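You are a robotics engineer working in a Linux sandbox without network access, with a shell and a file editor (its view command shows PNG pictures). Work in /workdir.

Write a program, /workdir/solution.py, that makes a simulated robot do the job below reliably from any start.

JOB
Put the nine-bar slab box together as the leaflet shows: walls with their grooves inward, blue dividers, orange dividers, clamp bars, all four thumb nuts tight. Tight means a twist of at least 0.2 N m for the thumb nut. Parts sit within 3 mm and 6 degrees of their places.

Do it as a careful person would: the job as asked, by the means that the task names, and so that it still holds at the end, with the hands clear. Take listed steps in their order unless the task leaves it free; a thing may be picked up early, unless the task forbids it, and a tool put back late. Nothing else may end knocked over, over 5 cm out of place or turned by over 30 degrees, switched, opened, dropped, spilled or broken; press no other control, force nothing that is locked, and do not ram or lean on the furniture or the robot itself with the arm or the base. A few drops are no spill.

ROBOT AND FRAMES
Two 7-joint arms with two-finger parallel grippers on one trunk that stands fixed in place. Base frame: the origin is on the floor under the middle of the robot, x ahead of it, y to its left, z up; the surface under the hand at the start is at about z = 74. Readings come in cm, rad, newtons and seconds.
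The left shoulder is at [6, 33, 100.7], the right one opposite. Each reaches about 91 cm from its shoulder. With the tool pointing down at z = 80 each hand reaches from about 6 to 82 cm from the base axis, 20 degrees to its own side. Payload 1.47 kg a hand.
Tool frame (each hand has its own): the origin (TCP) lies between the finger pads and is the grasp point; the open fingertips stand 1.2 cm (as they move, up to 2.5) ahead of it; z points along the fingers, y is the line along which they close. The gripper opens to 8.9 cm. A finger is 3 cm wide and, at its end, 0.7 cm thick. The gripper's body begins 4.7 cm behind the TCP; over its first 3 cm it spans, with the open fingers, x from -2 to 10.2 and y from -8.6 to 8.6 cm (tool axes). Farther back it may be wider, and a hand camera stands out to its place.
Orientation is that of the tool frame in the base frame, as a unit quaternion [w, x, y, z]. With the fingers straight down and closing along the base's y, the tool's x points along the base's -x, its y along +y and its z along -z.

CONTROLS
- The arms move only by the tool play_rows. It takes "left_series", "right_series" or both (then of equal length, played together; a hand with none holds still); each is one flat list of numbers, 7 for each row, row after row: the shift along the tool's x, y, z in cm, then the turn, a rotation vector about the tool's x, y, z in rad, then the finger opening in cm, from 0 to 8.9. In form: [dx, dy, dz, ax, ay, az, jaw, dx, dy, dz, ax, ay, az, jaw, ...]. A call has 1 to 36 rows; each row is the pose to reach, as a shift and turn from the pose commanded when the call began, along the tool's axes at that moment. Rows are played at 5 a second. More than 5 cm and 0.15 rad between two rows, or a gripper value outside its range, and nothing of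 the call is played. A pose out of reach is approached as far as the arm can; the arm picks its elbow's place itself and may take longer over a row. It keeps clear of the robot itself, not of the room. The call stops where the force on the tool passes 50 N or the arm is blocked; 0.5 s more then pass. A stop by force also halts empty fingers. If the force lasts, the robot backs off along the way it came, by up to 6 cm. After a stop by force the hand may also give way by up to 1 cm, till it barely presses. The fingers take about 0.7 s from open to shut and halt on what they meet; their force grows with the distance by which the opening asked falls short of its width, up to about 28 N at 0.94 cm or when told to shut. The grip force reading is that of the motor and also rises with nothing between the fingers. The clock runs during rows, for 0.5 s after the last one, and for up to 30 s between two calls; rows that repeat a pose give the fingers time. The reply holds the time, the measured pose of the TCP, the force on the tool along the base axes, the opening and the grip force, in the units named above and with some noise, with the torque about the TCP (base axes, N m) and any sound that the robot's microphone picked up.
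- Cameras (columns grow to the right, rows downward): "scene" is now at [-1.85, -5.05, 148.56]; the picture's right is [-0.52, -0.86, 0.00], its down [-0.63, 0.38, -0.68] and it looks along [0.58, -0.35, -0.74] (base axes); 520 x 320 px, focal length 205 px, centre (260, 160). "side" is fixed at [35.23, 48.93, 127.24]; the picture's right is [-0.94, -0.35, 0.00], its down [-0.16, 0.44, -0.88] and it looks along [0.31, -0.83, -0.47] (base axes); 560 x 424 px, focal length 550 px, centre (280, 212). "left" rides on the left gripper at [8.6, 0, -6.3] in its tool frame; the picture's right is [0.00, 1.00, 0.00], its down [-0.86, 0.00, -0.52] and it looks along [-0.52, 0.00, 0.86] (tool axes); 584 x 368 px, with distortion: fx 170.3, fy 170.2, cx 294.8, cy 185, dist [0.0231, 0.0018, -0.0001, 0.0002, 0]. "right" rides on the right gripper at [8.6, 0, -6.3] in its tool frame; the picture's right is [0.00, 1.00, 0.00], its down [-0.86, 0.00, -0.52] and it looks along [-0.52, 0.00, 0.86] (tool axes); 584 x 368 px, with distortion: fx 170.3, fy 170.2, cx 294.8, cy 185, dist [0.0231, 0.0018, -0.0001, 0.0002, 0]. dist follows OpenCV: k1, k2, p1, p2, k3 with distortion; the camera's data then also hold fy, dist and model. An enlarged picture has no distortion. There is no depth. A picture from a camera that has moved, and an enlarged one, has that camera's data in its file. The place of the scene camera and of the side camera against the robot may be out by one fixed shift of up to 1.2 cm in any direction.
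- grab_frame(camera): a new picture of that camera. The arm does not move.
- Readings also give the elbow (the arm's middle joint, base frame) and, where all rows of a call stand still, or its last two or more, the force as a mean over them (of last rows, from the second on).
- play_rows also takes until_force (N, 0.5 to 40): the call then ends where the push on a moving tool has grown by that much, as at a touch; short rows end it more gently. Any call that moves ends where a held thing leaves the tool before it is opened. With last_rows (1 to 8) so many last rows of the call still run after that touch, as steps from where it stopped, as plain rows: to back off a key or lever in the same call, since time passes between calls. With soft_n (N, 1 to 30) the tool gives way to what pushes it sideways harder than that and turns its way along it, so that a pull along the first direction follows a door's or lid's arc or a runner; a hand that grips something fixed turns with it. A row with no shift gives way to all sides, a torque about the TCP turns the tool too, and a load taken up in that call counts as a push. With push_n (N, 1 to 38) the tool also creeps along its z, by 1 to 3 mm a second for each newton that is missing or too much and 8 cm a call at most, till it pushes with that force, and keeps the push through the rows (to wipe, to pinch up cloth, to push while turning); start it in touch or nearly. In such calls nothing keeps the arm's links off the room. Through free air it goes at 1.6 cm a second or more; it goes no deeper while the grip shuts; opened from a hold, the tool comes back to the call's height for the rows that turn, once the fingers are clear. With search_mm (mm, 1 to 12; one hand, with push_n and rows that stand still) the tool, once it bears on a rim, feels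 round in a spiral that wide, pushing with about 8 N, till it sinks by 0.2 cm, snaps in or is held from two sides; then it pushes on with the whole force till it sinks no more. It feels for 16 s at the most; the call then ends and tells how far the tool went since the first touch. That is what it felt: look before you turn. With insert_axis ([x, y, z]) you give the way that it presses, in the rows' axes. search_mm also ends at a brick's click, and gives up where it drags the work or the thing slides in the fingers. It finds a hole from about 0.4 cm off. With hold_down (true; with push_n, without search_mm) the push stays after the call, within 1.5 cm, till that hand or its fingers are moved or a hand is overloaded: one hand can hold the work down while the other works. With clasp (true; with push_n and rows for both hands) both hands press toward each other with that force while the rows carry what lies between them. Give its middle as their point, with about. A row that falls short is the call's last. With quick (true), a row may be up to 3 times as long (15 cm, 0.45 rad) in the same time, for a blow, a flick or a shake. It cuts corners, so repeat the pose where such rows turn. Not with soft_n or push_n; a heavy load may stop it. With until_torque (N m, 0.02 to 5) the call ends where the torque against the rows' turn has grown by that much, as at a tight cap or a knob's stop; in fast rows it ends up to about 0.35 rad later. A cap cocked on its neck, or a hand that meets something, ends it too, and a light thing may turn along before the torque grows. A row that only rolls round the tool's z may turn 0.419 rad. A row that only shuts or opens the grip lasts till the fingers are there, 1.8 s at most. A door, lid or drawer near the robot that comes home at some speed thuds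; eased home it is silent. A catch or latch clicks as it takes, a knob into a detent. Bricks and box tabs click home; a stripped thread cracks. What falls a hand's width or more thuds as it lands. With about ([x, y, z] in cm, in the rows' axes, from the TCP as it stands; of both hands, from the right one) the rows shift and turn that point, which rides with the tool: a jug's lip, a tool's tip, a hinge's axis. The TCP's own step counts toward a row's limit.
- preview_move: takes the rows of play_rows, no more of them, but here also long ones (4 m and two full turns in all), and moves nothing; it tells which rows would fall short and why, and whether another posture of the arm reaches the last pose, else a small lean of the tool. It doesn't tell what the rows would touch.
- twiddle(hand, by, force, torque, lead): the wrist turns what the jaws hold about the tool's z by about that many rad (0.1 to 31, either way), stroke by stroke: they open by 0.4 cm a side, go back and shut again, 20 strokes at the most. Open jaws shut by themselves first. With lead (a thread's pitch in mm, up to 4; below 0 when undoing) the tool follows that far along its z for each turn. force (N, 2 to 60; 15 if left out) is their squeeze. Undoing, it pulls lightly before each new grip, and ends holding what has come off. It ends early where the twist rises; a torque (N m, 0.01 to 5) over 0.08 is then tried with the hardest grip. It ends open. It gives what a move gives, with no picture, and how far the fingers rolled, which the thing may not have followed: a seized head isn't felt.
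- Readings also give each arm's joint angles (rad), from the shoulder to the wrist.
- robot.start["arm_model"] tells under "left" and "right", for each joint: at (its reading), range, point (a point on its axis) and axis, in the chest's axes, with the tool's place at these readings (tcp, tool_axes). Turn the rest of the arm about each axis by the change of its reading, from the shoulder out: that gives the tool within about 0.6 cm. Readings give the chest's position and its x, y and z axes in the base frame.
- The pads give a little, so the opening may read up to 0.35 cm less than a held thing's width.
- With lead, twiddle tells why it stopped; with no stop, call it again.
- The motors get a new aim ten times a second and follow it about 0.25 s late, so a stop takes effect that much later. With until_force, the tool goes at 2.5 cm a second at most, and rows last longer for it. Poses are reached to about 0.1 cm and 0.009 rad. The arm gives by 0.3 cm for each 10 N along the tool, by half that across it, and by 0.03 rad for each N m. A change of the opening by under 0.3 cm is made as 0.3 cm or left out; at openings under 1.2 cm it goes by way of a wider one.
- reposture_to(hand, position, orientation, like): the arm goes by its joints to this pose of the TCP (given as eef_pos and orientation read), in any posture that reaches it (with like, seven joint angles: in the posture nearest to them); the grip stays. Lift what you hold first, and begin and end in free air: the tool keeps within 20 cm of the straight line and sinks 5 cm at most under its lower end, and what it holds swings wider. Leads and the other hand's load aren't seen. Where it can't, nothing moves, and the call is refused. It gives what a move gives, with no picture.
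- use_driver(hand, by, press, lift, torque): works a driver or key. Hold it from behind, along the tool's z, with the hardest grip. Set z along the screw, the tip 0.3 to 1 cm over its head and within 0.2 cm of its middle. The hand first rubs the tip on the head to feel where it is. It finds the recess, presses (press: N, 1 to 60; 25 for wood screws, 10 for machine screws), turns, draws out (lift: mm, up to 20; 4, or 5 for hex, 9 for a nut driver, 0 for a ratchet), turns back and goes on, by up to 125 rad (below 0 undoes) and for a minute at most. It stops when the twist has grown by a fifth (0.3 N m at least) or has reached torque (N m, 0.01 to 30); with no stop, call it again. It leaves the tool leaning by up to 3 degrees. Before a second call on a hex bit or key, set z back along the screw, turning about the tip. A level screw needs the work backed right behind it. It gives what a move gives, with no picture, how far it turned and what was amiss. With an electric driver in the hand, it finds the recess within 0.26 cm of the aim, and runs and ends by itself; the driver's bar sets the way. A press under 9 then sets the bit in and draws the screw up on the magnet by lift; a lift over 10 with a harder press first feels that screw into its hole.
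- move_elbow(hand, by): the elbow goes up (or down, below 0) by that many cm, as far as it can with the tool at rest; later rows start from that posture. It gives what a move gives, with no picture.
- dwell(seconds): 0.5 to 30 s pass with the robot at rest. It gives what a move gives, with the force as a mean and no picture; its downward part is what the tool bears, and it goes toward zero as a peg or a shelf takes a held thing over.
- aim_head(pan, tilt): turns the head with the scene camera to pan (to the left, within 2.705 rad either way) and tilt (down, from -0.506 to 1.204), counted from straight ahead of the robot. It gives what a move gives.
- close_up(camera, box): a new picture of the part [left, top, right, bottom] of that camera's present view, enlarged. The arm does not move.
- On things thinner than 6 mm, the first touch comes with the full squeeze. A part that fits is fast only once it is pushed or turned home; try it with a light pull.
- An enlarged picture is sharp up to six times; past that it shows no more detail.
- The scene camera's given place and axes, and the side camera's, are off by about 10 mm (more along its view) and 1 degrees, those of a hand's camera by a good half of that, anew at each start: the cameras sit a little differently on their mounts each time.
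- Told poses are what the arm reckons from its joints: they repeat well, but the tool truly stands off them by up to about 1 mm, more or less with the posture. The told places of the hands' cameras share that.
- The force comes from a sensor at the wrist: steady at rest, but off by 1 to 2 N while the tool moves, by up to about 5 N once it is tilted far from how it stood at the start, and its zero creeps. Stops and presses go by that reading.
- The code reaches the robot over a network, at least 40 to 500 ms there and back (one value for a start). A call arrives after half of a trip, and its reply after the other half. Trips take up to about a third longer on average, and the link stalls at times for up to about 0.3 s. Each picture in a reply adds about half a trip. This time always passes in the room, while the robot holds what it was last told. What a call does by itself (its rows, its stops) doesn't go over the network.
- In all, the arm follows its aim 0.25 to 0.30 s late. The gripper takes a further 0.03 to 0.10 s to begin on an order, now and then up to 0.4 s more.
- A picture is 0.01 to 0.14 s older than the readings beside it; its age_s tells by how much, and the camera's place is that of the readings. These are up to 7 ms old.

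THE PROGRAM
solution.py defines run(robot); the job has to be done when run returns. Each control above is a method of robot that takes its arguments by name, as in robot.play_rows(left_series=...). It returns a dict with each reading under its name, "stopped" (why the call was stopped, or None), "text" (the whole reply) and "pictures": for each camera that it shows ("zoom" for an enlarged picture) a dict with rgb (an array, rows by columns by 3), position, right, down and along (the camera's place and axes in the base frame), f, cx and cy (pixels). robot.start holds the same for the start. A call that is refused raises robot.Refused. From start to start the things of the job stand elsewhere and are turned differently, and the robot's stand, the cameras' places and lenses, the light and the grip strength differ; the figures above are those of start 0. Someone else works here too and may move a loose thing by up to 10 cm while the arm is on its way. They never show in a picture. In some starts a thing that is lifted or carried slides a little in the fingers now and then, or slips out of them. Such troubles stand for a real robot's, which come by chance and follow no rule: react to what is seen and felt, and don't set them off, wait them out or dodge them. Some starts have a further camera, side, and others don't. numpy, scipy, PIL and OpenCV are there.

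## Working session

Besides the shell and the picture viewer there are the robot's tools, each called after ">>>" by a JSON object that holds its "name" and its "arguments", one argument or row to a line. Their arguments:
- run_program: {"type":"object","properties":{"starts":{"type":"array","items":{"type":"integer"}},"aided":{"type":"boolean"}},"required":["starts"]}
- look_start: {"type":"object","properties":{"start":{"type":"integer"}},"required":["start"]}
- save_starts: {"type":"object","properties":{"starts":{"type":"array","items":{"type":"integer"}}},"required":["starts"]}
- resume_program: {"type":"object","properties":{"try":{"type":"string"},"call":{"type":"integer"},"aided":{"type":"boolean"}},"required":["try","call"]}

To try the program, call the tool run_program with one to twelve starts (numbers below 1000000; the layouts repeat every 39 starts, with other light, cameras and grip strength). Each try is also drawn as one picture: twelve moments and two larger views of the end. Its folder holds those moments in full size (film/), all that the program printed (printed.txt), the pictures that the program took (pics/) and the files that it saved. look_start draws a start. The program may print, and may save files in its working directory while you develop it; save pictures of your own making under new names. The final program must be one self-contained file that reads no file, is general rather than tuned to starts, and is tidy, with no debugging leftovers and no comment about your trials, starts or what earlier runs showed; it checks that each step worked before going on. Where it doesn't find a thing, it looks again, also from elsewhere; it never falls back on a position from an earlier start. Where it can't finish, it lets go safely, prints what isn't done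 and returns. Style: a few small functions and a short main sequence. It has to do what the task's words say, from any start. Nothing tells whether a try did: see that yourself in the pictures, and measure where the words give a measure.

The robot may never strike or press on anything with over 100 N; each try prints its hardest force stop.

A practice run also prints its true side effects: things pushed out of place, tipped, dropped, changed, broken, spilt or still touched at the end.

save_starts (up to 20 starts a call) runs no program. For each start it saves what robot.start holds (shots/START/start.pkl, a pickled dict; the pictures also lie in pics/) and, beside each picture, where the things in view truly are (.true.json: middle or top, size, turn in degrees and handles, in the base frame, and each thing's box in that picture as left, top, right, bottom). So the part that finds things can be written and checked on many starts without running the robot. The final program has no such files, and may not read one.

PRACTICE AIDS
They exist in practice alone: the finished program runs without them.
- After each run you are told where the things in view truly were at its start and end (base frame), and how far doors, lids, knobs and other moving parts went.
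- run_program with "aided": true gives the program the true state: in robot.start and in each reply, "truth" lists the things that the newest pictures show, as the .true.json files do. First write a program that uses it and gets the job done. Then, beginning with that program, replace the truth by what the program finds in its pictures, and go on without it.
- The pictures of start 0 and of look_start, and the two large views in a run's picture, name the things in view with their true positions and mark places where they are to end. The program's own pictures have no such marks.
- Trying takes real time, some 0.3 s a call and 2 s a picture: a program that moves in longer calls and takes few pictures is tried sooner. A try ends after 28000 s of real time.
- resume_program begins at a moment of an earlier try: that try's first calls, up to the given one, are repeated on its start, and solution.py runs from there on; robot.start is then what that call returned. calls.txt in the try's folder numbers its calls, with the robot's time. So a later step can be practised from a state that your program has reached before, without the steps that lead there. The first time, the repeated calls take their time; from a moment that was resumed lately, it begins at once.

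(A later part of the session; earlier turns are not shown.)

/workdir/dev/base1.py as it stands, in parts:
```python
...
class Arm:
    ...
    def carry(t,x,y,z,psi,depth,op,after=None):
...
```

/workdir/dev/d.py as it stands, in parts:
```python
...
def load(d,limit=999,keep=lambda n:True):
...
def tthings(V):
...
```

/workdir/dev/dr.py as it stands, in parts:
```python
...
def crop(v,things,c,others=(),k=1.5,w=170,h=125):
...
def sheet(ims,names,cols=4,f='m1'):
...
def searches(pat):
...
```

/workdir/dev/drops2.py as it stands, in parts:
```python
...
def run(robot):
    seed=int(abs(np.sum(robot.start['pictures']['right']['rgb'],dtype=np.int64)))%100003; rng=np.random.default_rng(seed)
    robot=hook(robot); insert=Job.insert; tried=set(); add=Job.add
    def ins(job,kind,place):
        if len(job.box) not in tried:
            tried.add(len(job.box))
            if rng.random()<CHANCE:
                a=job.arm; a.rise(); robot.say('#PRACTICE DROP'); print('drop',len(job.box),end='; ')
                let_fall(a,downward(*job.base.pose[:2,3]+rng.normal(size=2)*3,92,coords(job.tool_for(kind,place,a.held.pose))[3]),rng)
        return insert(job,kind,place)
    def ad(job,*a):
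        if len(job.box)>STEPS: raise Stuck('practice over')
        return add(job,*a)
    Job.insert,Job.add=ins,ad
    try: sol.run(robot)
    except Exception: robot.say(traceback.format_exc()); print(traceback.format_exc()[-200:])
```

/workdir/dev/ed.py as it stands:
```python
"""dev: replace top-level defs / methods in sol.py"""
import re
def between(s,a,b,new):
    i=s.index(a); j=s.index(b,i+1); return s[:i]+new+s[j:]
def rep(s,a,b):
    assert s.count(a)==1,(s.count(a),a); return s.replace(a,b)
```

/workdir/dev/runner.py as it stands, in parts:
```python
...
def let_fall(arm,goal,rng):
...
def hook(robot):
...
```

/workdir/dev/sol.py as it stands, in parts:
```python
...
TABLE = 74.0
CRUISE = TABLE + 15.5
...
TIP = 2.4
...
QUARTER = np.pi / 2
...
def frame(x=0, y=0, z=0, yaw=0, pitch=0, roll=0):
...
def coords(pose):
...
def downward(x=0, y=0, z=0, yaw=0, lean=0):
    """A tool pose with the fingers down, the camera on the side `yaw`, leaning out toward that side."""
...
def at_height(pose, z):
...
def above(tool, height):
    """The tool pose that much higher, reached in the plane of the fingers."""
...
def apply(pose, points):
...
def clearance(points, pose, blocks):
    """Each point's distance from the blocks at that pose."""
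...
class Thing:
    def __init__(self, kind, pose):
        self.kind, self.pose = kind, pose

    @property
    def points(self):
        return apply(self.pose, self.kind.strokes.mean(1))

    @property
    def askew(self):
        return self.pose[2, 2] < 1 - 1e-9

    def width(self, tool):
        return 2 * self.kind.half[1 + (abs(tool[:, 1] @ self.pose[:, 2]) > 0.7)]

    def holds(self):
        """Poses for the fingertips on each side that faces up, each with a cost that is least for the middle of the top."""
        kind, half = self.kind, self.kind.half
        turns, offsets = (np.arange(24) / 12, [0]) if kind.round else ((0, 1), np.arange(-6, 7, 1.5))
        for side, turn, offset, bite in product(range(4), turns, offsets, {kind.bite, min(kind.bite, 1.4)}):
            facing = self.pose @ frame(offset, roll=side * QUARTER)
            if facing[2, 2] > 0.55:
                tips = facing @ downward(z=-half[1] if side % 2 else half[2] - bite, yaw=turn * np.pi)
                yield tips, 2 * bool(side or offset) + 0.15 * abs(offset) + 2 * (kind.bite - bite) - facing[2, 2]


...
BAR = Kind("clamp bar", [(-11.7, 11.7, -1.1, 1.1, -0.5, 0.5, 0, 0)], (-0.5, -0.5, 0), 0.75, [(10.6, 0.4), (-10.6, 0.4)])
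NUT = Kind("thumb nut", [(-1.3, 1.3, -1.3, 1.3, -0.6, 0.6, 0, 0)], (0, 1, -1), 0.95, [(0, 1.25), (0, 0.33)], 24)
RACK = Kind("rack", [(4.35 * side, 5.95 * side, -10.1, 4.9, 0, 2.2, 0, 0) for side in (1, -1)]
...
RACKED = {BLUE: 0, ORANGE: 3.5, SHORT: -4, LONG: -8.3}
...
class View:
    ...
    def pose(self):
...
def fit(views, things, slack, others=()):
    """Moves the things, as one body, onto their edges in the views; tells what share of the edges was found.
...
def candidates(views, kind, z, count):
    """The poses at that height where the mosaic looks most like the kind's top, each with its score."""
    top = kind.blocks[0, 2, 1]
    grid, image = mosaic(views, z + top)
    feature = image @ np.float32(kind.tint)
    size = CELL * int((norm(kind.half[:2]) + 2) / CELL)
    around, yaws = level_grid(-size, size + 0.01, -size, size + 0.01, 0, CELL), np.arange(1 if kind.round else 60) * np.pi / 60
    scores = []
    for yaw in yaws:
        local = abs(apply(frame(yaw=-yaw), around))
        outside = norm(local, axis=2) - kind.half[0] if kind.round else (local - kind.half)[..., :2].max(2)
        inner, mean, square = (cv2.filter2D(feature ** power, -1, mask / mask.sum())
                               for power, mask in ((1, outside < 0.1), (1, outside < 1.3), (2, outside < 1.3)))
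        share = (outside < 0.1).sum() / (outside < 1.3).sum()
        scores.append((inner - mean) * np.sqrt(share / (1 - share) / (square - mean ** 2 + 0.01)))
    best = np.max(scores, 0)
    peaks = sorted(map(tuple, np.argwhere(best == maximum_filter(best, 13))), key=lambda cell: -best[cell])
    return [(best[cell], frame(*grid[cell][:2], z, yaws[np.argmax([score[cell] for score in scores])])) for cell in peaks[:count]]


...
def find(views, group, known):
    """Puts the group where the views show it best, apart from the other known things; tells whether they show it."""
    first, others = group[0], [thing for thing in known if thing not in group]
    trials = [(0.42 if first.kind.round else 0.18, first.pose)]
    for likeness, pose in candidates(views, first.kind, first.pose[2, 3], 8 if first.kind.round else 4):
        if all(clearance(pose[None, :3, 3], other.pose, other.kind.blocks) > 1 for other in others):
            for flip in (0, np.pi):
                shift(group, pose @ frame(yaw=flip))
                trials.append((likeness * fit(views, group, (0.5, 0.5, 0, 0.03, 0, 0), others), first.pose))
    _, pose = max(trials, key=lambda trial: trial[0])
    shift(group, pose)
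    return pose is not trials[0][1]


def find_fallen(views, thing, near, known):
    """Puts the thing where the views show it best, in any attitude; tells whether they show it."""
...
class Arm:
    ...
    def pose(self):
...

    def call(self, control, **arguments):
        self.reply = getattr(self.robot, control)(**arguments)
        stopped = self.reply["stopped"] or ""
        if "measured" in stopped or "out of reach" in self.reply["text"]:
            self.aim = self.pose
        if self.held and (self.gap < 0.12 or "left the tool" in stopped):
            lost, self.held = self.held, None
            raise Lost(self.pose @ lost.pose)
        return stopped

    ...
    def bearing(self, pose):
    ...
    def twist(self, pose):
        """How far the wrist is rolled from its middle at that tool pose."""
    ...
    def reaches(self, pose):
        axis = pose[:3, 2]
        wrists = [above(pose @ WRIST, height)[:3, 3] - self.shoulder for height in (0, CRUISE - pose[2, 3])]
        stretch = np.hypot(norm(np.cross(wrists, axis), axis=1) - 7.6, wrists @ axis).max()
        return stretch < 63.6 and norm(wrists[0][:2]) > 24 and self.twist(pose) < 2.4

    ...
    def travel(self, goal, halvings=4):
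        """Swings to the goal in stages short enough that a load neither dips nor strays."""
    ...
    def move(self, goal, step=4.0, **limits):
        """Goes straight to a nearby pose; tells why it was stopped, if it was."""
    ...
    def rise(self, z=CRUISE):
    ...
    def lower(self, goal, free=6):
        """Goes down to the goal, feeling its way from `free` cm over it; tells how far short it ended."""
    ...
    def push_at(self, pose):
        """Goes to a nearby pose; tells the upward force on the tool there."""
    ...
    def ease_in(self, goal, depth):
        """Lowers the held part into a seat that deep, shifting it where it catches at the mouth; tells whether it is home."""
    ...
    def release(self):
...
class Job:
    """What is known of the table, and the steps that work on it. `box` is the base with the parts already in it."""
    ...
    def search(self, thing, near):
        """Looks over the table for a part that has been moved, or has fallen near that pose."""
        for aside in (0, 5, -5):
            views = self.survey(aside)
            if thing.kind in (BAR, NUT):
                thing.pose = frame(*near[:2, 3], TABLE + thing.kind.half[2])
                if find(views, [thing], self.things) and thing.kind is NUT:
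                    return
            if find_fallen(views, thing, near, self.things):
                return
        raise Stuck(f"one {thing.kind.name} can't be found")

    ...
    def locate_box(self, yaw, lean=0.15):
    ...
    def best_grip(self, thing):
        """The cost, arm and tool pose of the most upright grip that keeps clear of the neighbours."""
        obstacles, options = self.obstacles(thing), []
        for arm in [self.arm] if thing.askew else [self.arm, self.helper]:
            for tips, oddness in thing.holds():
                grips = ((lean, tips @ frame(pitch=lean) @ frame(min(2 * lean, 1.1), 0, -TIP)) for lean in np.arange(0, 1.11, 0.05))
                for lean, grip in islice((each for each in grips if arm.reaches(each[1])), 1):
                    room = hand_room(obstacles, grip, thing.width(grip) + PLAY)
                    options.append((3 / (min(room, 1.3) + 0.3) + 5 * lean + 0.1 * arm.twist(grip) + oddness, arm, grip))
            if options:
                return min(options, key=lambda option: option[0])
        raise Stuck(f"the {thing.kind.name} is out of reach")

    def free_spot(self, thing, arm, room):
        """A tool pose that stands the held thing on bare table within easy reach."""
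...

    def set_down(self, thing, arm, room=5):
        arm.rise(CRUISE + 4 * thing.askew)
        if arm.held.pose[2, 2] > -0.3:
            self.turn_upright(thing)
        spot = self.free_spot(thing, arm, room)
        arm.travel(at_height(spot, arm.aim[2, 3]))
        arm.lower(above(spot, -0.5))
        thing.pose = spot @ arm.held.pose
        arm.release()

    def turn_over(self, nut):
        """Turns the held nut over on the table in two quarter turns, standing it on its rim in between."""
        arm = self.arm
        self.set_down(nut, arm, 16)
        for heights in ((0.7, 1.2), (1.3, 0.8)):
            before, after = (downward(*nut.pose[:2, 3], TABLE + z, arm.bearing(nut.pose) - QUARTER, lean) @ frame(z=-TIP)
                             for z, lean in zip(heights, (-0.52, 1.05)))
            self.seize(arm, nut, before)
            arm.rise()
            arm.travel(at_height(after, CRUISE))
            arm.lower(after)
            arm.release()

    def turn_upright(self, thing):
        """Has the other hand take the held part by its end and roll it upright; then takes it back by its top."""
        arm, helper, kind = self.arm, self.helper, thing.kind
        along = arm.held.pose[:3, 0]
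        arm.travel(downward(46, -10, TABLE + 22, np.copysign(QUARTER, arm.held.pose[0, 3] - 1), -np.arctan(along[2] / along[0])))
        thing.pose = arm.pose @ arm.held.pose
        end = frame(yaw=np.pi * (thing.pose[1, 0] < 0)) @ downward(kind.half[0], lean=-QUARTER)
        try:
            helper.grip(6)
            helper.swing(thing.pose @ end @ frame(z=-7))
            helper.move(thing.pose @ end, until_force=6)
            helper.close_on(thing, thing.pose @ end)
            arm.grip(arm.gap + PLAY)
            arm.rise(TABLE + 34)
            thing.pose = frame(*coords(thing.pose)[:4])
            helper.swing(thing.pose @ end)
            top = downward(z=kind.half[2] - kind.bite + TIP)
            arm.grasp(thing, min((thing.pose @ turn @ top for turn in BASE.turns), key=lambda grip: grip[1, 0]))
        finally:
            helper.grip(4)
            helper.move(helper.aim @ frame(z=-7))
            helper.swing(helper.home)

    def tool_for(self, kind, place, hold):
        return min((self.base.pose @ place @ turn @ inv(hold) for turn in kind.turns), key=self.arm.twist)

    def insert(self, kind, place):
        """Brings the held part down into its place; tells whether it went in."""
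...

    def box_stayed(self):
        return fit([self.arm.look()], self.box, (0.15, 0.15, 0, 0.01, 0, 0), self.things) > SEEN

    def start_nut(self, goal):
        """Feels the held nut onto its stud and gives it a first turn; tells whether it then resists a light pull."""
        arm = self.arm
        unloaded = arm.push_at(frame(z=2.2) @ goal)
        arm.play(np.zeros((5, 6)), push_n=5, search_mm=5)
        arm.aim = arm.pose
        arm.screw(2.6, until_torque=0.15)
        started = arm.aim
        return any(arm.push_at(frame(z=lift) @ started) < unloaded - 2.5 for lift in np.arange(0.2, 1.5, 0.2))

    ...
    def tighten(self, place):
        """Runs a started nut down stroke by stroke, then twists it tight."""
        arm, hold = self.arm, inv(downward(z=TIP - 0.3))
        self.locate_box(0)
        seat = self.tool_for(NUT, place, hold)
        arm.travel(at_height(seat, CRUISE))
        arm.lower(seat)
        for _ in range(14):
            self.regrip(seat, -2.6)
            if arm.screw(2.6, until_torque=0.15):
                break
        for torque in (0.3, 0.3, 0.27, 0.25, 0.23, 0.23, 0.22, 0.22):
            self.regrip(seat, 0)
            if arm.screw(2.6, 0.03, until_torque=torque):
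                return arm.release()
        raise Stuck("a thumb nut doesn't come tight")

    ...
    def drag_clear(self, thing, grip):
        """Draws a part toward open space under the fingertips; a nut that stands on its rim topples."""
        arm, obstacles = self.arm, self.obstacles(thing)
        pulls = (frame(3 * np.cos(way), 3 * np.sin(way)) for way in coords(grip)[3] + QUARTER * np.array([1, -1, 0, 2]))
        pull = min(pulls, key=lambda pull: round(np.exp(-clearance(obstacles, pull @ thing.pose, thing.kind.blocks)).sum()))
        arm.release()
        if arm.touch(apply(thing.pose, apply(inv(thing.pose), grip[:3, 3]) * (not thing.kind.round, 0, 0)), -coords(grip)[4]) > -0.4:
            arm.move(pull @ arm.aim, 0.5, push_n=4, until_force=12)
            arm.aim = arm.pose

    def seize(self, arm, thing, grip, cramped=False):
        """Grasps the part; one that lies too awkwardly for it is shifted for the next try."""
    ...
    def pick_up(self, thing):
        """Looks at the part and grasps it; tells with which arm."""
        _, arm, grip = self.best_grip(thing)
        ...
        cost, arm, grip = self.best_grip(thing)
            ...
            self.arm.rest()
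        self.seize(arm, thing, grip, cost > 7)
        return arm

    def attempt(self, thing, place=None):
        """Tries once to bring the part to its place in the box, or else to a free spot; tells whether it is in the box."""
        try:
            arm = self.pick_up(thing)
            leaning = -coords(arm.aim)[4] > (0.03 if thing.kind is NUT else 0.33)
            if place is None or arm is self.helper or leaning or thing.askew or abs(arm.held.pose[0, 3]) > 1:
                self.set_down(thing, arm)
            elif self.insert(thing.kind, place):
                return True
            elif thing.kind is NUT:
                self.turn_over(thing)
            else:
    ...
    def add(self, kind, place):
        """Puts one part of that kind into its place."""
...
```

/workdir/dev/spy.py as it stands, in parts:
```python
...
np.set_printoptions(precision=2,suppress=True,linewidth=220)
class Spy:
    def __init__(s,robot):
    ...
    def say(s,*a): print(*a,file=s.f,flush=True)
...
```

```bash
cd /workdir; cat > dev/es <<'E'
#!/bin/bash
W=260 /workdir/dev/ev $1 | awk "/$2/{f=1} f" | grep -v '#attempt\|#search\|#set_down [^r]' | sed -E 's/moved \[[^]]*\]//; s/ err .*//; s/ T=\[[^]]*\]//; s/n=1( v=2)?//; s/; the commanded.*//' | cut -c1-200
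E
chmod +x dev/es; dev/es 027_start58 'add clamp' | sed 's/thumb nut//' | head -70; echo; dev/es 027_start59 'add long'
```

```text
636:#add clamp bar [0 -8.5 6.1 0 0 0]
645: #fit clamp bar  q=0.92 at [44.4 -9.48 74.5 -91.83]  true [44.4, -9.4, 74.5] -92.0 0
654:#PRACTICE DROP
655:473 play_ p=[59.67,-22.22,91.0] a=89.7,0.1,0.1 F=[0.2,0.5,0.0] g=3.36 heard: thud
689: #find clamp bar  True at [53.88 -18.52 74.5 -94.01] 2.8s
690: #find_fallen clamp bar True at [53.95 -18.51 74.5 -93.96 0 0] true [53.9, -18.5, 74.5] -94.0 0
699: #fit clamp bar  q=0.92 at [37. -30.97 74.5 -86.12]  true [37.0, -30.9, 74.5] -86.0 0
746:#add clamp bar [0 8.5 6.1 0 0 0]
754: #fit clamp bar  q=0.91 at [53.89 -18.52 74.5 -93.85]  true [53.9, -18.5, 74.5] -94.0 0
779: #fit clamp bar  q=0.92 at [47.5 -17.18 74.5 -110.15]  true [47.5, -17.2, 74.5] -110.0 0
825:#add  [10.6 -8.5 7.2 0 0 0]
833: #fit   q=0.86 at [55.94 -53.85 74.6 0.93]  true [55.9, -53.8, 74.6] -100.0 0
842:#PRACTICE DROP
843:613 play_ p=[57.1,-45.75,90.35] a=-13.9,0.1,0.1 F=[0.0,0.6,-0.4] g=3.77 heard: thud
877: #find   True at [56.26 -50.5 74.6 0.88] 0.8s
886: #fit   q=0.76 at [56.23 -50.52 74.6 0.73]  true [56.2, -50.5, 74.6] -110.0 0
909: #start_nut -> True
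913:#tighten [10.6 -8.5 7.2 0 0 0]
990:#add  [10.6 8.5 7.2 0 0 0]
998: #fit   q=0.86 at [50.24 -47.35 74.6 179.77]  true [50.2, -47.3, 74.6] 173.0 0
1007:#PRACTICE DROP
1042: #find   True at [51.63 10.39 74.6 179.43] 0.9s
1051: #fit   q=0.62 at [59.21 5.51 74.6 -179.07]  true [59.2, 5.5, 74.6] 9.0 0
1075: #start_nut -> True
1079:#tighten [10.6 8.5 7.2 0 0 0]
1156:#add  [-10.6 -8.5 7.2 0 0 0]
1165: #fit   q=0.91 at [45.02 -37.19 74.6 -0.14]  true [45.0, -37.2, 74.6] -16.0 0
1188: #start_nut -> True
1192:#tighten [-10.6 -8.5 7.2 0 0 0]
1264:#add  [-10.6 8.5 7.2 0 0 0]
1273: #fit   q=0.46 at [51.62 10.43 74.6 179.83]  true [55.8, -18.8, 81.8] -46.0 0
1280:#grasp raised Lost [51.62 10.43 74.6 179.83 0 0]
1281:#drag_clear @[51.6 10.4 74.6 179.8] [51.62 10.43 76.65 119.83 0 -180]
1322: #find   False at [51.62 10.43 74.6 0] 0.9s
1323: #find_fallen  True at [49.16 8.76 74.19 -179.8 4.04 30.68] true [55.8, -18.8, 81.8] -46.0 0
1332: #fit   q=0.46 at [48.71 8.41 73.9 -179.76]  true [55.8, -18.8, 81.8] -46.0 0
1339:#grasp raised Lost [48.71 8.41 73.9 -179.76 5.09 24.94]
1340:#drag_clear @[48.7 8.4 73.9 -179.8] [48.54 9.27 75.75 41.51 13.55 158.29]
1381: #find   False at [48.71 8.41 74.6 0] 0.9s
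1382: #find_fallen  True at [47.53 6.42 74.05 172.09 4.49 44.58] true [55.8, -18.8, 81.8] -46.0 0
1391: #fit   q=0.49 at [47.71 6.36 74.16 171.9]  true [55.8, -18.8, 81.8] -46.0 0
1392:#drag_clear @[47.7 6.4 74.2 171.9] [47.76 8.02 75.49 46.4 26.74 147.71]
1433: #find   False at [47.71 6.36 74.6 0] 0.9s
1434: #find_fallen  True at [47.72 6.21 74.13 171.58 3.12 45.35] true [55.8, -18.8, 81.8] -46.0 0
1443: #fit   q=0.37 at [47.79 6.23 74.09 171.85]  true [55.8, -18.8, 81.8] -46.0 0
1476: #find   False at [47.79 6.23 74.6 0] 0.9s
1477: #find_fallen  True at [54.17 4.93 75.1 -179.65 11.35 45.63] true [55.8, -18.8, 81.8] -46.0 0
1486: #fit   q=0.62 at [54.09 5.14 74.99 -179.83]  true [55.8, -18.8, 81.8] -46.0 0
1487:#drag_clear @[54.1 5.1 75. -179.8] [53.91 4.63 75.95 44.83 -26.81 -167.69]
1529: #find   False at [54.09 5.14 74.6 0] 0.9s
1530: #find_fallen  True at [47.27 6.05 74.15 -178.42 -4.62 45.46] true [55.8, -18.8, 81.8] -46.0 0
1539: #fit   q=0.37 at [47.25 6.09 74.12 -178.88]  true [55.8, -18.8, 81.8] -46.0 0
1572: #find   False at [47.25 6.09 74.6 0] 1.0s
1573: #find_fallen  True at [47.26 6.16 74.11 178.02 0.74 43.22] true [55.8, -18.8, 81.8] -46.0 0
1582: #fit   q=0.42 at [47.23 6.01 74.05 178.74]  true [55.8, -18.8, 81.8] -46.0 0
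1583:#drag_clear @[47.2 6. 74. 178.7] [47.23 5.47 75. 39.62 -20.36 -157.76]
1624: #find   False at [47.23 6.01 74.6 0] 0.9s
1625: #find_fallen  True at [46.39 7.9 74.12 -175.48 -11.09 42.27] true [55.8, -18.8, 81.8] -46.0 0
1634: #fit   q=0.42 at [46.42 7.85 74.31 -175.75]  true [55.8, -18.8, 81.8] -46.0 0
1635:#drag_clear @[46.4 7.8 74.3 -175.8] [46.47 9.53 75.6 51.54 30.73 150.8]
1639:REFUSED reposture_to it found no way there; nothing moved {'hand': 'right', 'position': [46.93450243442987, 8.479252433581891, 89.5], 'like': [0.8734635152897132, 1.1860232076432302, -0.307481159
1640:#drag_clear raised Refused it found no way there; nothing moved
1642:#add raised Refused it found no way there; nothing moved

113:#add long wall [0 7.8 3.1 0 0 0]
122: #fit long wall  q=0.68 at [68.86 -45.08 77.1 179.99]  true [68.9, -45.1, 77.1] -180.0 0
123: #fit long wall  q=0.52 at [68.21 -44.99 77.1 179.88]  true [68.9, -45.1, 77.1] -180.0 0
132:#PRACTICE DROP
133:100 play_ p=[70.53,-33.74,90.84] a=-51.5,-0.1,-0.0 F=[-0.3,-0.3,0.1] g=2.45 heard: thud
167: #find_fallen long wall True at [70.92 -35.38 76.43 103.96 3.79 86.19] true [70.9, -35.4, 76.4] 104.0 90
176: #fit long wall  q=0.89 at [70.92 -35.38 76.51 103.95]  true [70.9, -35.4, 76.4] 104.0 90
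177: #fit long wall  q=0.62 at [70.82 -35.08 76.44 104.04]  true [70.9, -35.4, 76.4] 104.0 90
187:#turn_upright long wall@[70.9 -35.4 76.5 104.]
221: #fit long wall  q=0.64 at [37.01 -45.93 76.5 112.01]  true [37.0, -45.9, 76.5] 112.0 0
222: #fit long wall  q=0.48 at [36.81 -45.25 76.5 111.93]  true [37.0, -45.9, 76.5] 112.0 0
270:#slide_box long wall@[63.6 -27.9 77.7 87.7] -7.85
295:#add long wall [0 -7.8 3.1 180 0 0]
303: #fit long wall  q=0.68 at [68.89 -11.64 77.1 -0.06]  true [68.9, -11.7, 77.1] 0.0 0
304: #fit long wall  q=0.52 at [69.53 -11.69 77.1 -0.21]  true [68.9, -11.7, 77.1] 0.0 0
350:#add short wall [9.9 0 3.1 -90 0 0]
358: #fit short wall  q=0.70 at [68.88 -7.35 77.1 -0.26]  true [68.9, -7.4, 77.1] 0.0 0
359: #fit short wall  q=0.52 at [68.29 -7.4 77.1 0.04]  true [68.9, -7.4, 77.1] 0.0 0
368:#PRACTICE DROP
403: #find_fallen short wall True at [72.49 -14.4 76.46 -11.86 -3.88 121.01] true [72.5, -14.4, 76.4] -12.0 124
412: #fit short wall  q=0.63 at [72.57 -14.37 76.35 -11.83]  true [72.5, -14.4, 76.4] -12.0 124
413: #fit short wall  q=0.35 at [72.7 -14.37 76.26 -11.85]  true [72.5, -14.4, 76.4] -12.0 124
420:#grasp raised Lost [72.57 -14.37 76.35 -11.83 -3.53 121.85]
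421:#drag_clear short wall@[72.6 -14.4 76.4 -11.8] [72.29 -15.28 77.88 -11.83 -3.53 -148.15]
462: #find_fallen short wall True at [74.69 -14.71 76.35 -5.59 3.4 120.69] true [74.8, -14.7, 76.3] -5.0 124
471: #fit short wall  q=0.59 at [74.79 -14.69 76.3 -5.34]  true [74.8, -14.7, 76.3] -5.0 124
472: #fit short wall  q=0.38 at [75.37 -14.68 76.12 -5.15]  true [74.8, -14.7, 76.3] -5.0 124
482:#turn_upright short wall@[74.8 -14.7 76.3 -5.3]
516: #fit short wall  q=0.59 at [42.92 2. 76.5 -1.6]  true [42.9, 2.0, 76.5] -2.0 0
517: #fit short wall  q=0.40 at [43.54 1.94 76.5 -1.8]  true [42.9, 2.0, 76.5] -2.0 0
563:#add short wall [-9.9 0 3.1 90 0 0]
571: #fit short wall  q=0.72 at [68.92 -49.4 77.1 179.85]  true [68.9, -49.4, 77.1] -180.0 0
572: #fit short wall  q=0.51 at [68.26 -49.33 77.1 179.81]  true [68.9, -49.4, 77.1] -180.0 0
581:#PRACTICE DROP
582:442 play_ p=[67.93,-45.76,89.81] a=-0.5,0.1,-0.1 F=[-1.4,-1.0,0.6] g=2.45 heard: thud
616: #find_fallen short wall True at [68.39 -50.97 77.55 -179.8 0.17 -63.81] true [68.3, -50.9, 77.5] -180.0 64
625: #fit short wall  q=0.75 at [68.36 -50.88 77.46 -179.77]  true [68.3, -50.9, 77.5] -180.0 64
626: #fit short wall  q=0.67 at [68.32 -50.86 77.53 179.95]  true [68.3, -50.9, 77.5] -180.0 64
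633:#grasp raised Lost [68.36 -50.88 77.46 -179.77 0.26 -65.88]
634:#drag_clear short wall@[68.4 -50.9 77.5 -179.8] [68.35 -50.15 79.1 0.23 -0.26 155.88]
674: #find_fallen short wall True at [68.48 -50.95 77.59 179.82 0.12 -63.19] true [68.4, -50.9, 77.5] -180.0 64
683: #fit short wall  q=0.74 at [68.46 -50.86 77.46 179.78]  true [68.4, -50.9, 77.5] -180.0 64
684: #fit short wall  q=0.67 at [68.39 -50.82 77.47 179.96]  true [68.4, -50.9, 77.5] -180.0 64
691:#grasp raised Lost [68.46 -50.86 77.46 179.78 0.28 -65.09]
692:#drag_clear short wall@[68.5 -50.9 77.5 179.8] [68.46 -50.1 79.09 -0.22 -0.28 155.09]
732: #find_fallen short wall True at [68.52 -50.97 77.57 -180 0.03 -62.4] true [68.5, -50.9, 77.5] -180.0 62
741: #fit short wall  q=0.73 at [68.52 -50.88 77.42 -179.99]  true [68.5, -50.9, 77.5] -180.0 62
742: #fit short wall  q=0.67 at [68.45 -50.86 77.48 179.96]  true [68.5, -50.9, 77.5] -180.0 62
749:#grasp raised Lost [68.52 -50.88 77.42 -179.99 0.46 -63.53]
750:#drag_clear short wall@[68.5 -50.9 77.4 -180] [68.5 -50.07 79.04 0.01 -0.46 153.53]
758:585 play_ p=[68.43,-50.49,80.56] a=-0.2,0.2,0.0 F=[-0.9,0.0,1.3] g=0.0 stopped in row 3 (right hand): the force on the tool passed its limit at 64 N (the readings are from after the
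790: #find_fallen short wall True at [68.74 -50.93 77.55 -179.93 0.19 -62.05] true [68.7, -50.9, 77.5] -180.0 62
799: #fit short wall  q=0.74 at [68.66 -50.89 77.52 -179.76]  true [68.7, -50.9, 77.5] -180.0 62
800: #fit short wall  q=0.66 at [68.6 -50.85 77.49 179.98]  true [68.7, -50.9, 77.5] -180.0 62
807:#grasp raised Lost [68.66 -50.89 77.52 -179.76 0.94 -63.21]
808:#drag_clear short wall@[68.7 -50.9 77.5 -179.8] [68.63 -50.08 79.13 0.24 -0.94 153.21]
848: #find_fallen short wall True at [68.81 -50.98 77.6 179.81 0.35 -62.44] true [68.8, -50.9, 77.5] -180.0 62
857: #fit short wall  q=0.74 at [68.81 -50.9 77.53 -179.84]  true [68.8, -50.9, 77.5] -180.0 62
858: #fit short wall  q=0.68 at [68.75 -50.87 77.44 179.97]  true [68.8, -50.9, 77.5] -180.0 62
868:#turn_upright short wall@[68.8 -50.9 77.5 -179.8]
902: #fit short wall  q=0.56 at [43.18 2.06 76.5 178.34]  true [43.2, 2.0, 76.5] 178.0 0
903: #fit short wall  q=0.37 at [42.55 2.13 76.5 178.15]  true [43.2, 2.0, 76.5] 178.0 0
949:#add blue divider [0 2.45 3.05 0 0 0]
957: #fit blue divider  q=0.69 at [68.93 -53.48 77.05 -179.81]  true [68.9, -53.4, 77.1] -180.0 0
958: #fit blue divider  q=0.53 at [68.95 -53.39 77.05 -179.93]  true [68.9, -53.4, 77.1] -180.0 0
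1004:#add blue divider [0 -2.45 3.05 0 0 0]
1012: #fit blue divider  q=0.59 at [68.92 -3.35 77.05 0.04]  true [68.9, -3.4, 77.1] 0.0 0
1013: #fit blue divider  q=0.51 at [68.93 -3.34 77.05 -0.14]  true [68.9, -3.4, 77.1] 0.0 0
1021:784 play_ p=[68.84,-3.41,86.38] a=0.0,-0.0,0.0 F=[-0.6,-2.3,0.1] g=0.0 stopped in row 5 (right hand): the held thing left the tool
1054: #find_fallen blue divider True at [68.88 -3.35 77.05 0.01 0 0] true [68.9, -3.4, 77.1] 0.0 0
1063: #fit blue divider  q=0.59 at [68.87 -3.36 77.05 -0.03]  true [68.9, -3.4, 77.1] 0.0 0
1064: #fit blue divider  q=0.52 at [68.86 -3.37 77.05 -0.04]  true [68.9, -3.4, 77.1] 0.0 0
1110:#add orange divider [3.15 0 3.05 90 0 0]
1118: #fit orange divider  q=0.68 at [68.87 -57.01 77.05 -179.96]  true [68.9, -56.9, 77.1] -180.0 0
1119: #fit orange divider  q=0.52 at [68.95 -56.9 77.05 179.99]  true [68.9, -56.9, 77.1] -180.0 0
1165:#add orange divider [-3.15 0 3.05 90 0 0]
1173: #fit orange divider  q=0.58 at [68.91 0.09 77.05 0.12]  true [68.9, 0.1, 77.1] 0.0 0
1174: #fit orange divider  q=0.51 at [68.93 0.13 77.05 0.03]  true [68.9, 0.1, 77.1] 0.0 0
1183:#PRACTICE DROP
1219: #find_fallen orange divider True at [67.34 -5.1 76.64 2.39 -0.53 93.08] true [67.3, -5.1, 76.5] 3.0 90
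1228: #fit orange divider  q=0.77 at [67.35 -5.08 76.71 2.35]  true [67.3, -5.1, 76.5] 3.0 90
1229: #fit orange divider  q=0.59 at [67.35 -5.08 76.77 2.41]  true [67.3, -5.1, 76.5] 3.0 90
1239:#turn_upright orange divider@[67.4 -5.1 76.7 2.4]
1272: #fit orange divider  q=0.13 at [52.32 -1.36 76.45 -55.2]  true [49.8, -2.3, 74.1] -55.0 90
1273: #fit orange divider  q=0.10 at [52.35 -1.54 76.45 -55.84]  true [49.8, -2.3, 74.1] -55.0 90
1306: #find_fallen orange divider False at [49.81 -2.39 74.35 -55.13 -0.46 92.22] true [49.8, -2.3, 74.1] -55.0 90
1331: #find_fallen orange divider False at [49.77 -2.35 74.34 -55.37 -0.33 92.28] true [49.8, -2.3, 74.1] -55.0 90
1356: #find_fallen orange divider False at [49.81 -2.34 74.28 -55.22 -0.65 92.14] true [49.8, -2.3, 74.1] -55.0 90
1359:#add raised Stuck one orange divider can't be found
```

```bash
cd /workdir; W=200 dev/lg 027_start59 627 645 | sed -E 's/ T=\[[^]]*\]//' | grep -v repos; W=420 dev/lg 027_start59 756 759;  W=160 dev/lg 027_start59 860 867| sed -E 's/ T=\[[^]]*\]//'; cat dev/t11.py
```

```text
#grasp short wall@[68.4 -50.9 77.5 -179.8] [68.35 -50.15 79.1 0.23 -0.26 155.88]
482 play_ p=[68.34,-45.51,89.56] a=0.2,0.2,-24.2 F=[-1.3,-1.2,0.7] g=6.35
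483 play_ p=[68.39,-47.83,84.33] a=0.2,0.2,-24.1 F=[-1.4,-1.1,0.5] g=6.35
484 play_ p=[68.36,-49.95,79.87] a=0.2,0.4,-24.5 F=[-1.1,-2.1,2.1] g=6.41 stopped in row 13 (right hand): the force on the tool changed by as much as was asked; the commanded pose 
 #lower -> 1.59 [68.35 -50.51 78.28 0.23 -0.26 155.88]
#grasp raised Lost [68.36 -50.88 77.46 -179.77 0.26 -65.88]
#drag_clear short wall@[68.4 -50.9 77.5 -179.8] [68.35 -50.15 79.1 0.23 -0.26 155.88]
485 play_ p=[68.35,-49.82,79.74] a=0.2,0.5,-24.1 F=[-1.6,-1.2,0.9] g=7.85
486 play_ p=[68.28,-49.87,89.42] a=0.2,0.5,-24.0 F=[-1.5,-1.4,0.5] g=7.79
488 play_ p=[68.35,-50.89,89.5] a=0.3,0.3,-0.0 F=[-1.4,-0.9,0.7] g=0.0
489 play_ p=[68.34,-50.93,85.12] a=0.3,0.3,0.1 F=[-1.4,-1.4,0.7] g=0.0
490 play_ p=[68.42,-50.84,80.79] a=0.5,0.3,-0.0 F=[-4.1,1.0,12.3] g=0.0 stopped in row 12 (right hand): the force on the tool changed by as much as was asked; the commanded pose no
 #lower -> 1.73 [68.35 -50.88 79.06 0.23 -0.26 180]
491 play_ p=[68.31,-47.86,79.77] a=0.5,0.3,-0.0 F=[-1.7,-1.0,0.0] g=0.0
492 play_ p=[43.97,39.6,105.98] a=0.2,-0.0,0.0 F=[0.2,0.8,-0.5] g=6.84
493 play_ p=[43.97,39.6,105.98] a=0.2,-0.0,0.0 F=[0.5,0.6,-0.2] g=6.84
584 play_ p=[68.58,-50.76,80.78] a=-0.1,0.6,-0.1 F=[-1.3,-1.1,0.6] T=[0.23,-0.19,-0.02] g=0.0 stopped in row 12 (right hand): the force on the tool changed by as much as was asked; the commanded pose now
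 #lower -> 1.76 [68.5 -50.88 79.02 0.01 -0.46 180]
585 play_ p=[68.43,-50.49,80.56] a=-0.2,0.2,0.0 F=[-0.9,0.0,1.3] T=[0.24,-0.2,-0.01] g=0.0 stopped in row 3 (right hand): the force on the tool passed its limit at 64 N (the readings are from after the
586 play_ p=[44.0,39.64,105.97] a=0.1,-0.0,0.0 F=[0.9,0.6,-0.4] T=[-0.1,0.13,0.01] g=8.87
669 repos p=[68.78,-44.78,89.53] a=0.1,1.0,-27.3 F=[-1.0,-2.1,0.2] g=1.4
670 play_ p=[68.78,-44.77,89.51] a=0.2,1.0,-27.2 F=[-1.0,-2.2,0.1] g=6.35
671 play_ p=[68.8,-47.46,84.35] a=0.1,1.0,-27.2 F=[-0.6,-2.0,0.6] g=6.35
672 play_ p=[68.77,-50.45,78.35] a=0.2,0.9,-27.3 F=[-0.7,-3.2,0.9] g=6.41
 #lower -> 0.02 [68.8 -50.49 78.33 0.16 -0.94 152.82]
673 play_ p=[68.81,-50.89,78.67] a=-0.1,1.0,-27.3 F=[-2.5,-6.2,5.8] g=5.04
#set_down short wall@[68.8 -50.9 77.5 -179.8] right
674 play_ p=[68.82,-50.53,93.49] a=-0.0,0.8,-27.3 F=[-1.1,-2.1,-0.6] g=5.04
from dr import *
import sys
def e(p,t): return np.r_[p[:3,3]-t['centre'],np.degrees(wrap(coords(p)[3]-np.radians(t['yaw']))),np.degrees(np.arccos(min(1,p[2,2])))-t['tilt']].round(1)
P={}
for c in allcases(sys.argv[1]):
    sol.LOG.clear(); t0=time.time(); t=c['thing']; r=find_fallen(c['views'][:8],t,c['at'],c['known']); P[c['name']]=t.pose
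    R=sorted([((l+.1)*(s-.3-b)*n**.5,l,s,b,p) for l,s,n,b,p in sol.LOG],key=lambda x:-x[0]); ok=lambda x:norm(e(x[4],c['true'])[:3])<.7 and abs(e(x[4],c['true'])[4])<12
    f=lambda X:'%.1f(%.2f/%.2f/%.2f)'%X[0][:4] if X else '-'
    G=[x for x in R if ok(x)]
    print(c['name'],c['kind'].name[:6],'%.0fs'%(time.time()-t0),int(r),int(t.askew),c['true']['tilt'],e(t.pose,c['true']),len(G),f(G),'flip',f([x for x in R if not ok(x) and norm(e(x[4],c['true'])[:3])<.7]),'bad',f([x for x in R if norm(e(x[4],c['true'])[:3])>1]),flush=True)
pickle.dump(P,open('fallen.pkl','wb'))
```

```bash
cd /workdir/dev; export OMP_NUM_THREADS=1 OPENBLAS_NUM_THREADS=1; python3 - <<'E'
from dr import *
V=load('027_start59',keep=lambda n:n<45 or 565<n<580 or 975<n<995)
W=[v for v in V if v.n>45]; print([v.n for v in W])
t=Thing(SHORT,frame(68.52,-50.88,77.42,np.pi,0,np.radians(-63.5)))
ims=[crop(v,[],t.pose[:3,3],k=2,w=250,h=250) for v in W[:2]]+[crop(v,[],(49.8,-2.3,74),k=2,w=250,h=250) for v in W[3:4]]
sheet(ims,['']*3,3)
E
```

```text
[568, 571, 574, 976, 986, 989, 992]
```

View /workdir/pics/m1.png

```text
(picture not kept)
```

```bash
cd /workdir/dev; export OMP_NUM_THREADS=1 OPENBLAS_NUM_THREADS=1; cp sol.py sol_027.py; python3 - <<'E'
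from ed import *
s=open('sol.py').read()
s=rep(s,'''        self.kind, self.pose = kind, pose
''','''        self.kind, self.pose, self.drags = kind, pose, 0
''')
s=rep(s,'(0, 1, -1), 0.95,','(0.64, 0.34, -0.98), 0.95,')
s=rep(s,'''    feature = image @ np.float32(kind.tint)
    size =''','''    feature = image @ np.float32(kind.tint)
    if kind is NUT:
        off_hue = np.arctan2(image @ np.float32(np.cross(kind.tint, np.ones(3) / np.sqrt(3))), feature)
        feature *= np.exp(-(off_hue / 0.3) ** 2)
    size =''')
s=rep(s,'other.kind.blocks) > 1 for other','other.kind.blocks) > 0.3 for other')
s=rep(s,''' > 24 and self.twist(pose) < 2.4''',''' > 24''')
s=rep(s,'''if arm.reaches(each[1])), 1):''','''if arm.twist(each[1]) < 2.4 and arm.reaches(each[1])), 1):''')
s=rep(s,'''            if find_fallen(views, thing, near, self.things):''','''            if thing.kind is not NUT and find_fallen(views, thing, near, self.things):''')
s=between(s,'    def set_down(self','    def turn_over(','''    def carry(self, arm, goal):
        """Takes the held part to the goal; a nut goes round the near side of the box, not over its open cells."""
        if arm is self.arm and arm.held.kind is NUT:
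            start, end = (np.arctan2(*apply(inv(self.base.pose), pose[:3, 3])[:2]) for pose in (arm.aim, goal))
            for angle in np.linspace(start, end, int(abs(end - start) / 0.6) + 2)[1:-1].clip(-QUARTER, QUARTER):
                spot = self.base.pose @ frame(yaw=-angle) @ frame(y=20)
                arm.travel(downward(*spot[:2, 3], CRUISE, arm.bearing(spot)))
        arm.travel(goal)

    def set_down(self, thing, arm, room=5):
        arm.rise()
        spot = self.free_spot(thing, arm, room)
        self.carry(arm, at_height(spot, arm.aim[2, 3]))
        arm.lower(above(spot, -0.5))
        thing.pose = spot @ arm.held.pose
        arm.release()

''')
s=rep(s,'''        along = arm.held.pose[:3, 0]
        arm.travel(downward(46, -10, TABLE + 22, np.copysign(QUARTER, arm.held.pose[0, 3] - 1), -np.arctan(along[2] / along[0])))
''','''        offset, lean = arm.held.pose[0, 3], -np.arctan(arm.held.pose[2, 0] / arm.held.pose[0, 0])
        arm.travel(downward(46, -10, TABLE + 22, np.copysign(QUARTER, offset + 10 * lean - 1), lean))
''')
s=between(s,'    def tool_for(self','    def box_stayed(','''    def seat(self, place, held):
        """The tool pose at which a part held like that is in its place."""
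        return min((self.base.pose @ place @ turn @ inv(held.pose) for turn in held.kind.turns), key=self.arm.twist)

    def slot_in(self, place):
        """Brings the held wall, divider or bar down into its place; tells whether it went in."""
        arm = self.arm
        arm.rise()
        _, _, _, yaw, pitch, _ = coords(self.seat(place, arm.held))
        self.locate_box(yaw, -pitch)
        goal = self.seat(place, arm.held)
        arm.travel(at_height(goal, CRUISE))
        return arm.ease_in(goal, 2 if arm.held.kind is BAR else 5) and self.box_stayed()

''')
s=rep(s,'''    def start_nut(self, goal):''','''    def start_nut(self, place):''')
s=rep(s,'''        arm = self.arm
        unloaded = arm.push_at(frame(z=2.2) @ goal)
''','''        arm = self.arm
        arm.rise()
        self.carry(arm, at_height(self.seat(place, arm.held), CRUISE))
        if not self.box_stayed():
            self.locate_box(0)
        goal = self.seat(place, arm.held)
        arm.travel(at_height(goal, CRUISE))
        unloaded = arm.push_at(frame(z=2.2) @ goal)
''')
s=rep(s,'''        arm, hold = self.arm, inv(downward(z=TIP - 0.3))
        self.locate_box(0)
        seat = self.tool_for(NUT, place, hold)
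''','''        arm = self.arm
        self.locate_box(0)
        seat = self.seat(place, Thing(NUT, inv(downward(z=TIP - 0.3))))
''')
s=rep(s,'''        pull = min(pulls, key=lambda pull: round(np.exp(-clearance(obstacles, pull @ thing.pose, thing.kind.blocks)).sum()))
''','''        pulls = sorted(pulls, key=lambda pull: round(np.exp(-clearance(obstacles, pull @ thing.pose, thing.kind.blocks)).sum()))
''')
s=rep(s,'''            arm.move(pull @ arm.aim, 0.5, push_n=4, until_force=12)
            arm.aim = arm.pose
''','''            arm.move(pulls[thing.drags % 2] @ arm.aim, 0.15, push_n=4, until_force=12)
            arm.aim, thing.drags = arm.pose, thing.drags + 1
''')
s=between(s,'''            arm = self.pick_up(thing)
''','''            elif thing.kind is NUT:
                self.turn_over''','''            arm = self.pick_up(thing)
            if place is None or arm is self.helper or not arm.holds_squarely:
                self.set_down(thing, arm)
            elif any(self.start_nut(place) if thing.kind is NUT else self.slot_in(place) for _ in range(3)):
                arm.release()
                return True
''')
s=rep(s,'''        self.seize(arm, thing, grip, cost > 7)
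''','''        self.seize(arm, thing, grip, cost > 7)
        arm.rise(CRUISE + 4 * thing.askew)
        if arm is self.arm and not arm.holds_squarely and (thing.kind in RACKED or arm.held.pose[2, 2] > -0.3):
            self.turn_upright(thing)
''')
s=rep(s,'''Looks at the part and grasps it; tells''','''Looks at the part and lifts it, upright; tells''')
s=rep(s,'''    def call(self, control''','''    @property
    def holds_squarely(self):
        """Whether the held part hangs by the middle of its top, straight enough to be fitted."""
        return abs(self.held.pose[0, 3]) < 1 and -self.held.pose[2, 2] > np.cos(0.03 if self.held.kind is NUT else 0.33)

    def call(self, control''')
open('sol.py','w').write(s)
s=open('drops2.py').read()
s=between(s,"    robot=hook(robot)","    def ad(",'''    robot=hook(robot); tried=set(); add=Job.add
    def dropping(insert):
      def ins(job,place):
        if len(job.box) not in tried:
            tried.add(len(job.box))
            if rng.random()<CHANCE:
                a=job.arm; a.rise(); robot.say('#PRACTICE DROP'); print('drop',len(job.box),end='; ')
                to=job.base.pose[:2,3]+rng.normal(size=2)*3
                if a.held.kind is NUT: to=a.aim[:2,3]+rng.normal(size=2)*3
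                let_fall(a,downward(*to,90,coords(job.seat(place,a.held))[3]),rng)
        return insert(job,place)
      return ins
''')
s=rep(s,"Job.insert,Job.add=ins,ad","Job.slot_in,Job.start_nut,Job.add=dropping(Job.slot_in),dropping(Job.start_nut),ad")
open('drops2.py','w').write(s)
s=open('spy.py').read()
s=rep(s,"class Spy:","import warnings; warnings.filterwarnings('ignore','Gimbal')\nclass Spy:")
open('spy.py','w').write(s)
E
cat > t20.py <<'E'
from dr import *
import sys
def show(name,views,known):
    U=[u for v in views for u in v.truth if u['name']=='thumb nut']; good=[];bad=[]
    for s,p in candidates(views,NUT,74.6,8):
        if not all(clearance(p[None,:3,3],o.pose,o.kind.blocks)>.3 for o in known): continue
        t=Thing(NUT,p); q=fit(views,[t],(.5,.5,0,.03,0,0),known); u=min(U,key=lambda u:norm(u['centre'][:2]-t.pose[:2,3])); e=norm(u['centre'][:2]-t.pose[:2,3])
        if e<1.5: good.append('%.2f/%.2f'%(s,q)+(f"[t{u['tilt']} e{e:.1f} z{u['centre'][2]}]" if u['tilt']%180 or e>.3 else ''))
        elif len(bad)<2 or s*q>.2: bad.append('%.2f/%.2f@%.0f,%.0f'%(s,q,*p[:2,3]))
    print(name,*good,'| bad',*bad,flush=True)
for pat in sys.argv[1:]:
    if pat[0]=='s':
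        seen=0
        for c in searches(pat[1:]):
            if c['kind'] is NUT and seen<4: seen+=1; show(c['name'],c['views'],[o for o in c['known'] if o is not c['thing']])
    else:
        for d in sorted(glob.glob('/workdir/runs/'+pat)):
            V=load(d.split('/')[-1],8); show(d[-2:],V,[t for t in tthings(V) if t.kind is not NUT])
E
(python3 t20.py '020_*' > /tmp/a.txt 2>&1 &  python3 t20.py s026_start45 s027_start58 s027_start61 s027_start62 019_start64 > /tmp/b.txt 2>&1; wait); cat /tmp/a.txt /tmp/b.txt | grep -v calib | tail -40
```

```text
41 0.91/0.85 0.88/0.92 0.87/0.89 0.79/0.90 | bad 0.50/0.00@64,-69 0.47/0.00@76,-69
42 0.86/0.74 0.82/0.65 0.77/0.68 0.75/0.76 | bad 0.46/0.40@64,-63 0.42/0.34@73,-63
43 0.83/0.82 0.82/0.79 0.81/0.84 0.75/0.85 | bad 0.47/0.43@64,1 0.45/0.44@64,-57
44 0.88/0.87 0.87/0.88 0.87/0.91 0.84/0.78 | bad 0.47/0.59@64,-58 0.43/0.50@64,1
45 0.87/0.85 0.85/0.82 0.84/0.76 0.83/0.90 | bad 0.44/0.47@64,1 0.43/0.47@64,-58
46 0.85/0.73 0.84/0.69[t0 e0.3 z74.6] 0.84/0.70 0.76/0.64 | bad 0.44/0.31@64,-58 0.43/0.35@64,1
47 0.87/0.75 0.85/0.72 0.77/0.79 0.73/0.71 | bad 0.51/0.13@77,-64 0.50/0.31@71,-64
48 0.88/0.79 0.87/0.81 0.79/0.79 0.75/0.70 | bad 0.46/0.42@64,-58 0.44/0.34@64,1
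49 0.87/0.82 0.85/0.75 0.82/0.77 0.68/0.72 | bad 0.46/0.38@64,1 0.43/0.39@64,-58
50 0.85/0.76 0.85/0.85 0.84/0.76 0.72/0.83 | bad 0.46/0.45@64,-58 0.45/0.33@22,-55
51 0.88/0.91 0.88/0.78 0.87/0.93 0.85/0.76 | bad 0.47/0.53@64,1 0.44/0.54@64,-58
66 0.87/0.83 0.85/0.80 0.85/0.78 0.77/0.76 | bad 0.42/0.43@64,1 0.42/0.46@64,-58
26.45_174 0.78/0.63[t90 e0.3 z75.3] | bad 0.38/0.30@22,-55
26.45_217 0.78/0.62[t90 e0.3 z75.3] | bad 0.39/0.49@84,17
26.45_260 0.76/0.62[t90 e0.4 z75.3] | bad 0.37/0.31@22,-61
26.45_384 0.87/0.88 | bad 0.35/0.31@22,-62
27.58_621 0.88/0.89 | bad
27.58_763 | bad 0.53/0.31@79,-21 0.51/0.34@77,-18
27.58_1003 | bad 0.66/0.28@78,-21 0.62/0.27@79,-36
27.58_1051 | bad 0.64/0.27@79,-36 0.56/0.30@78,-21
27.61_576 0.88/0.86 0.66/0.62[t90 e0.9 z75.3] | bad
27.61_619 0.83/0.75 0.64/0.59[t90 e0.9 z75.3] | bad
27.61_933 | bad 0.65/0.64@62,-10 0.54/0.28@79,-22 0.46/0.54@76,-19
27.61_982 0.64/0.62[t90 e1.1 z75.3] | bad 0.50/0.27@78,-22
27.62_1242 0.86/0.75 | bad
27.62_1284 0.73/0.69 | bad
27.62_1416 0.77/0.80 | bad 0.77/0.14@77,-20
27.62_1663 | bad 0.77/0.17@76,-20
Traceback (most recent call last):
  File "/workdir/dev/t20.py", line 18, in <module>
    V=load(d.split('/')[-1],8); show(d[-2:],V,[t for t in tthings(V) if t.kind is not NUT])
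  File "/workdir/dev/d.py", line 18, in load
    mount = views[0].mount
            ~~~~~^^^
IndexError: list index out of range
```

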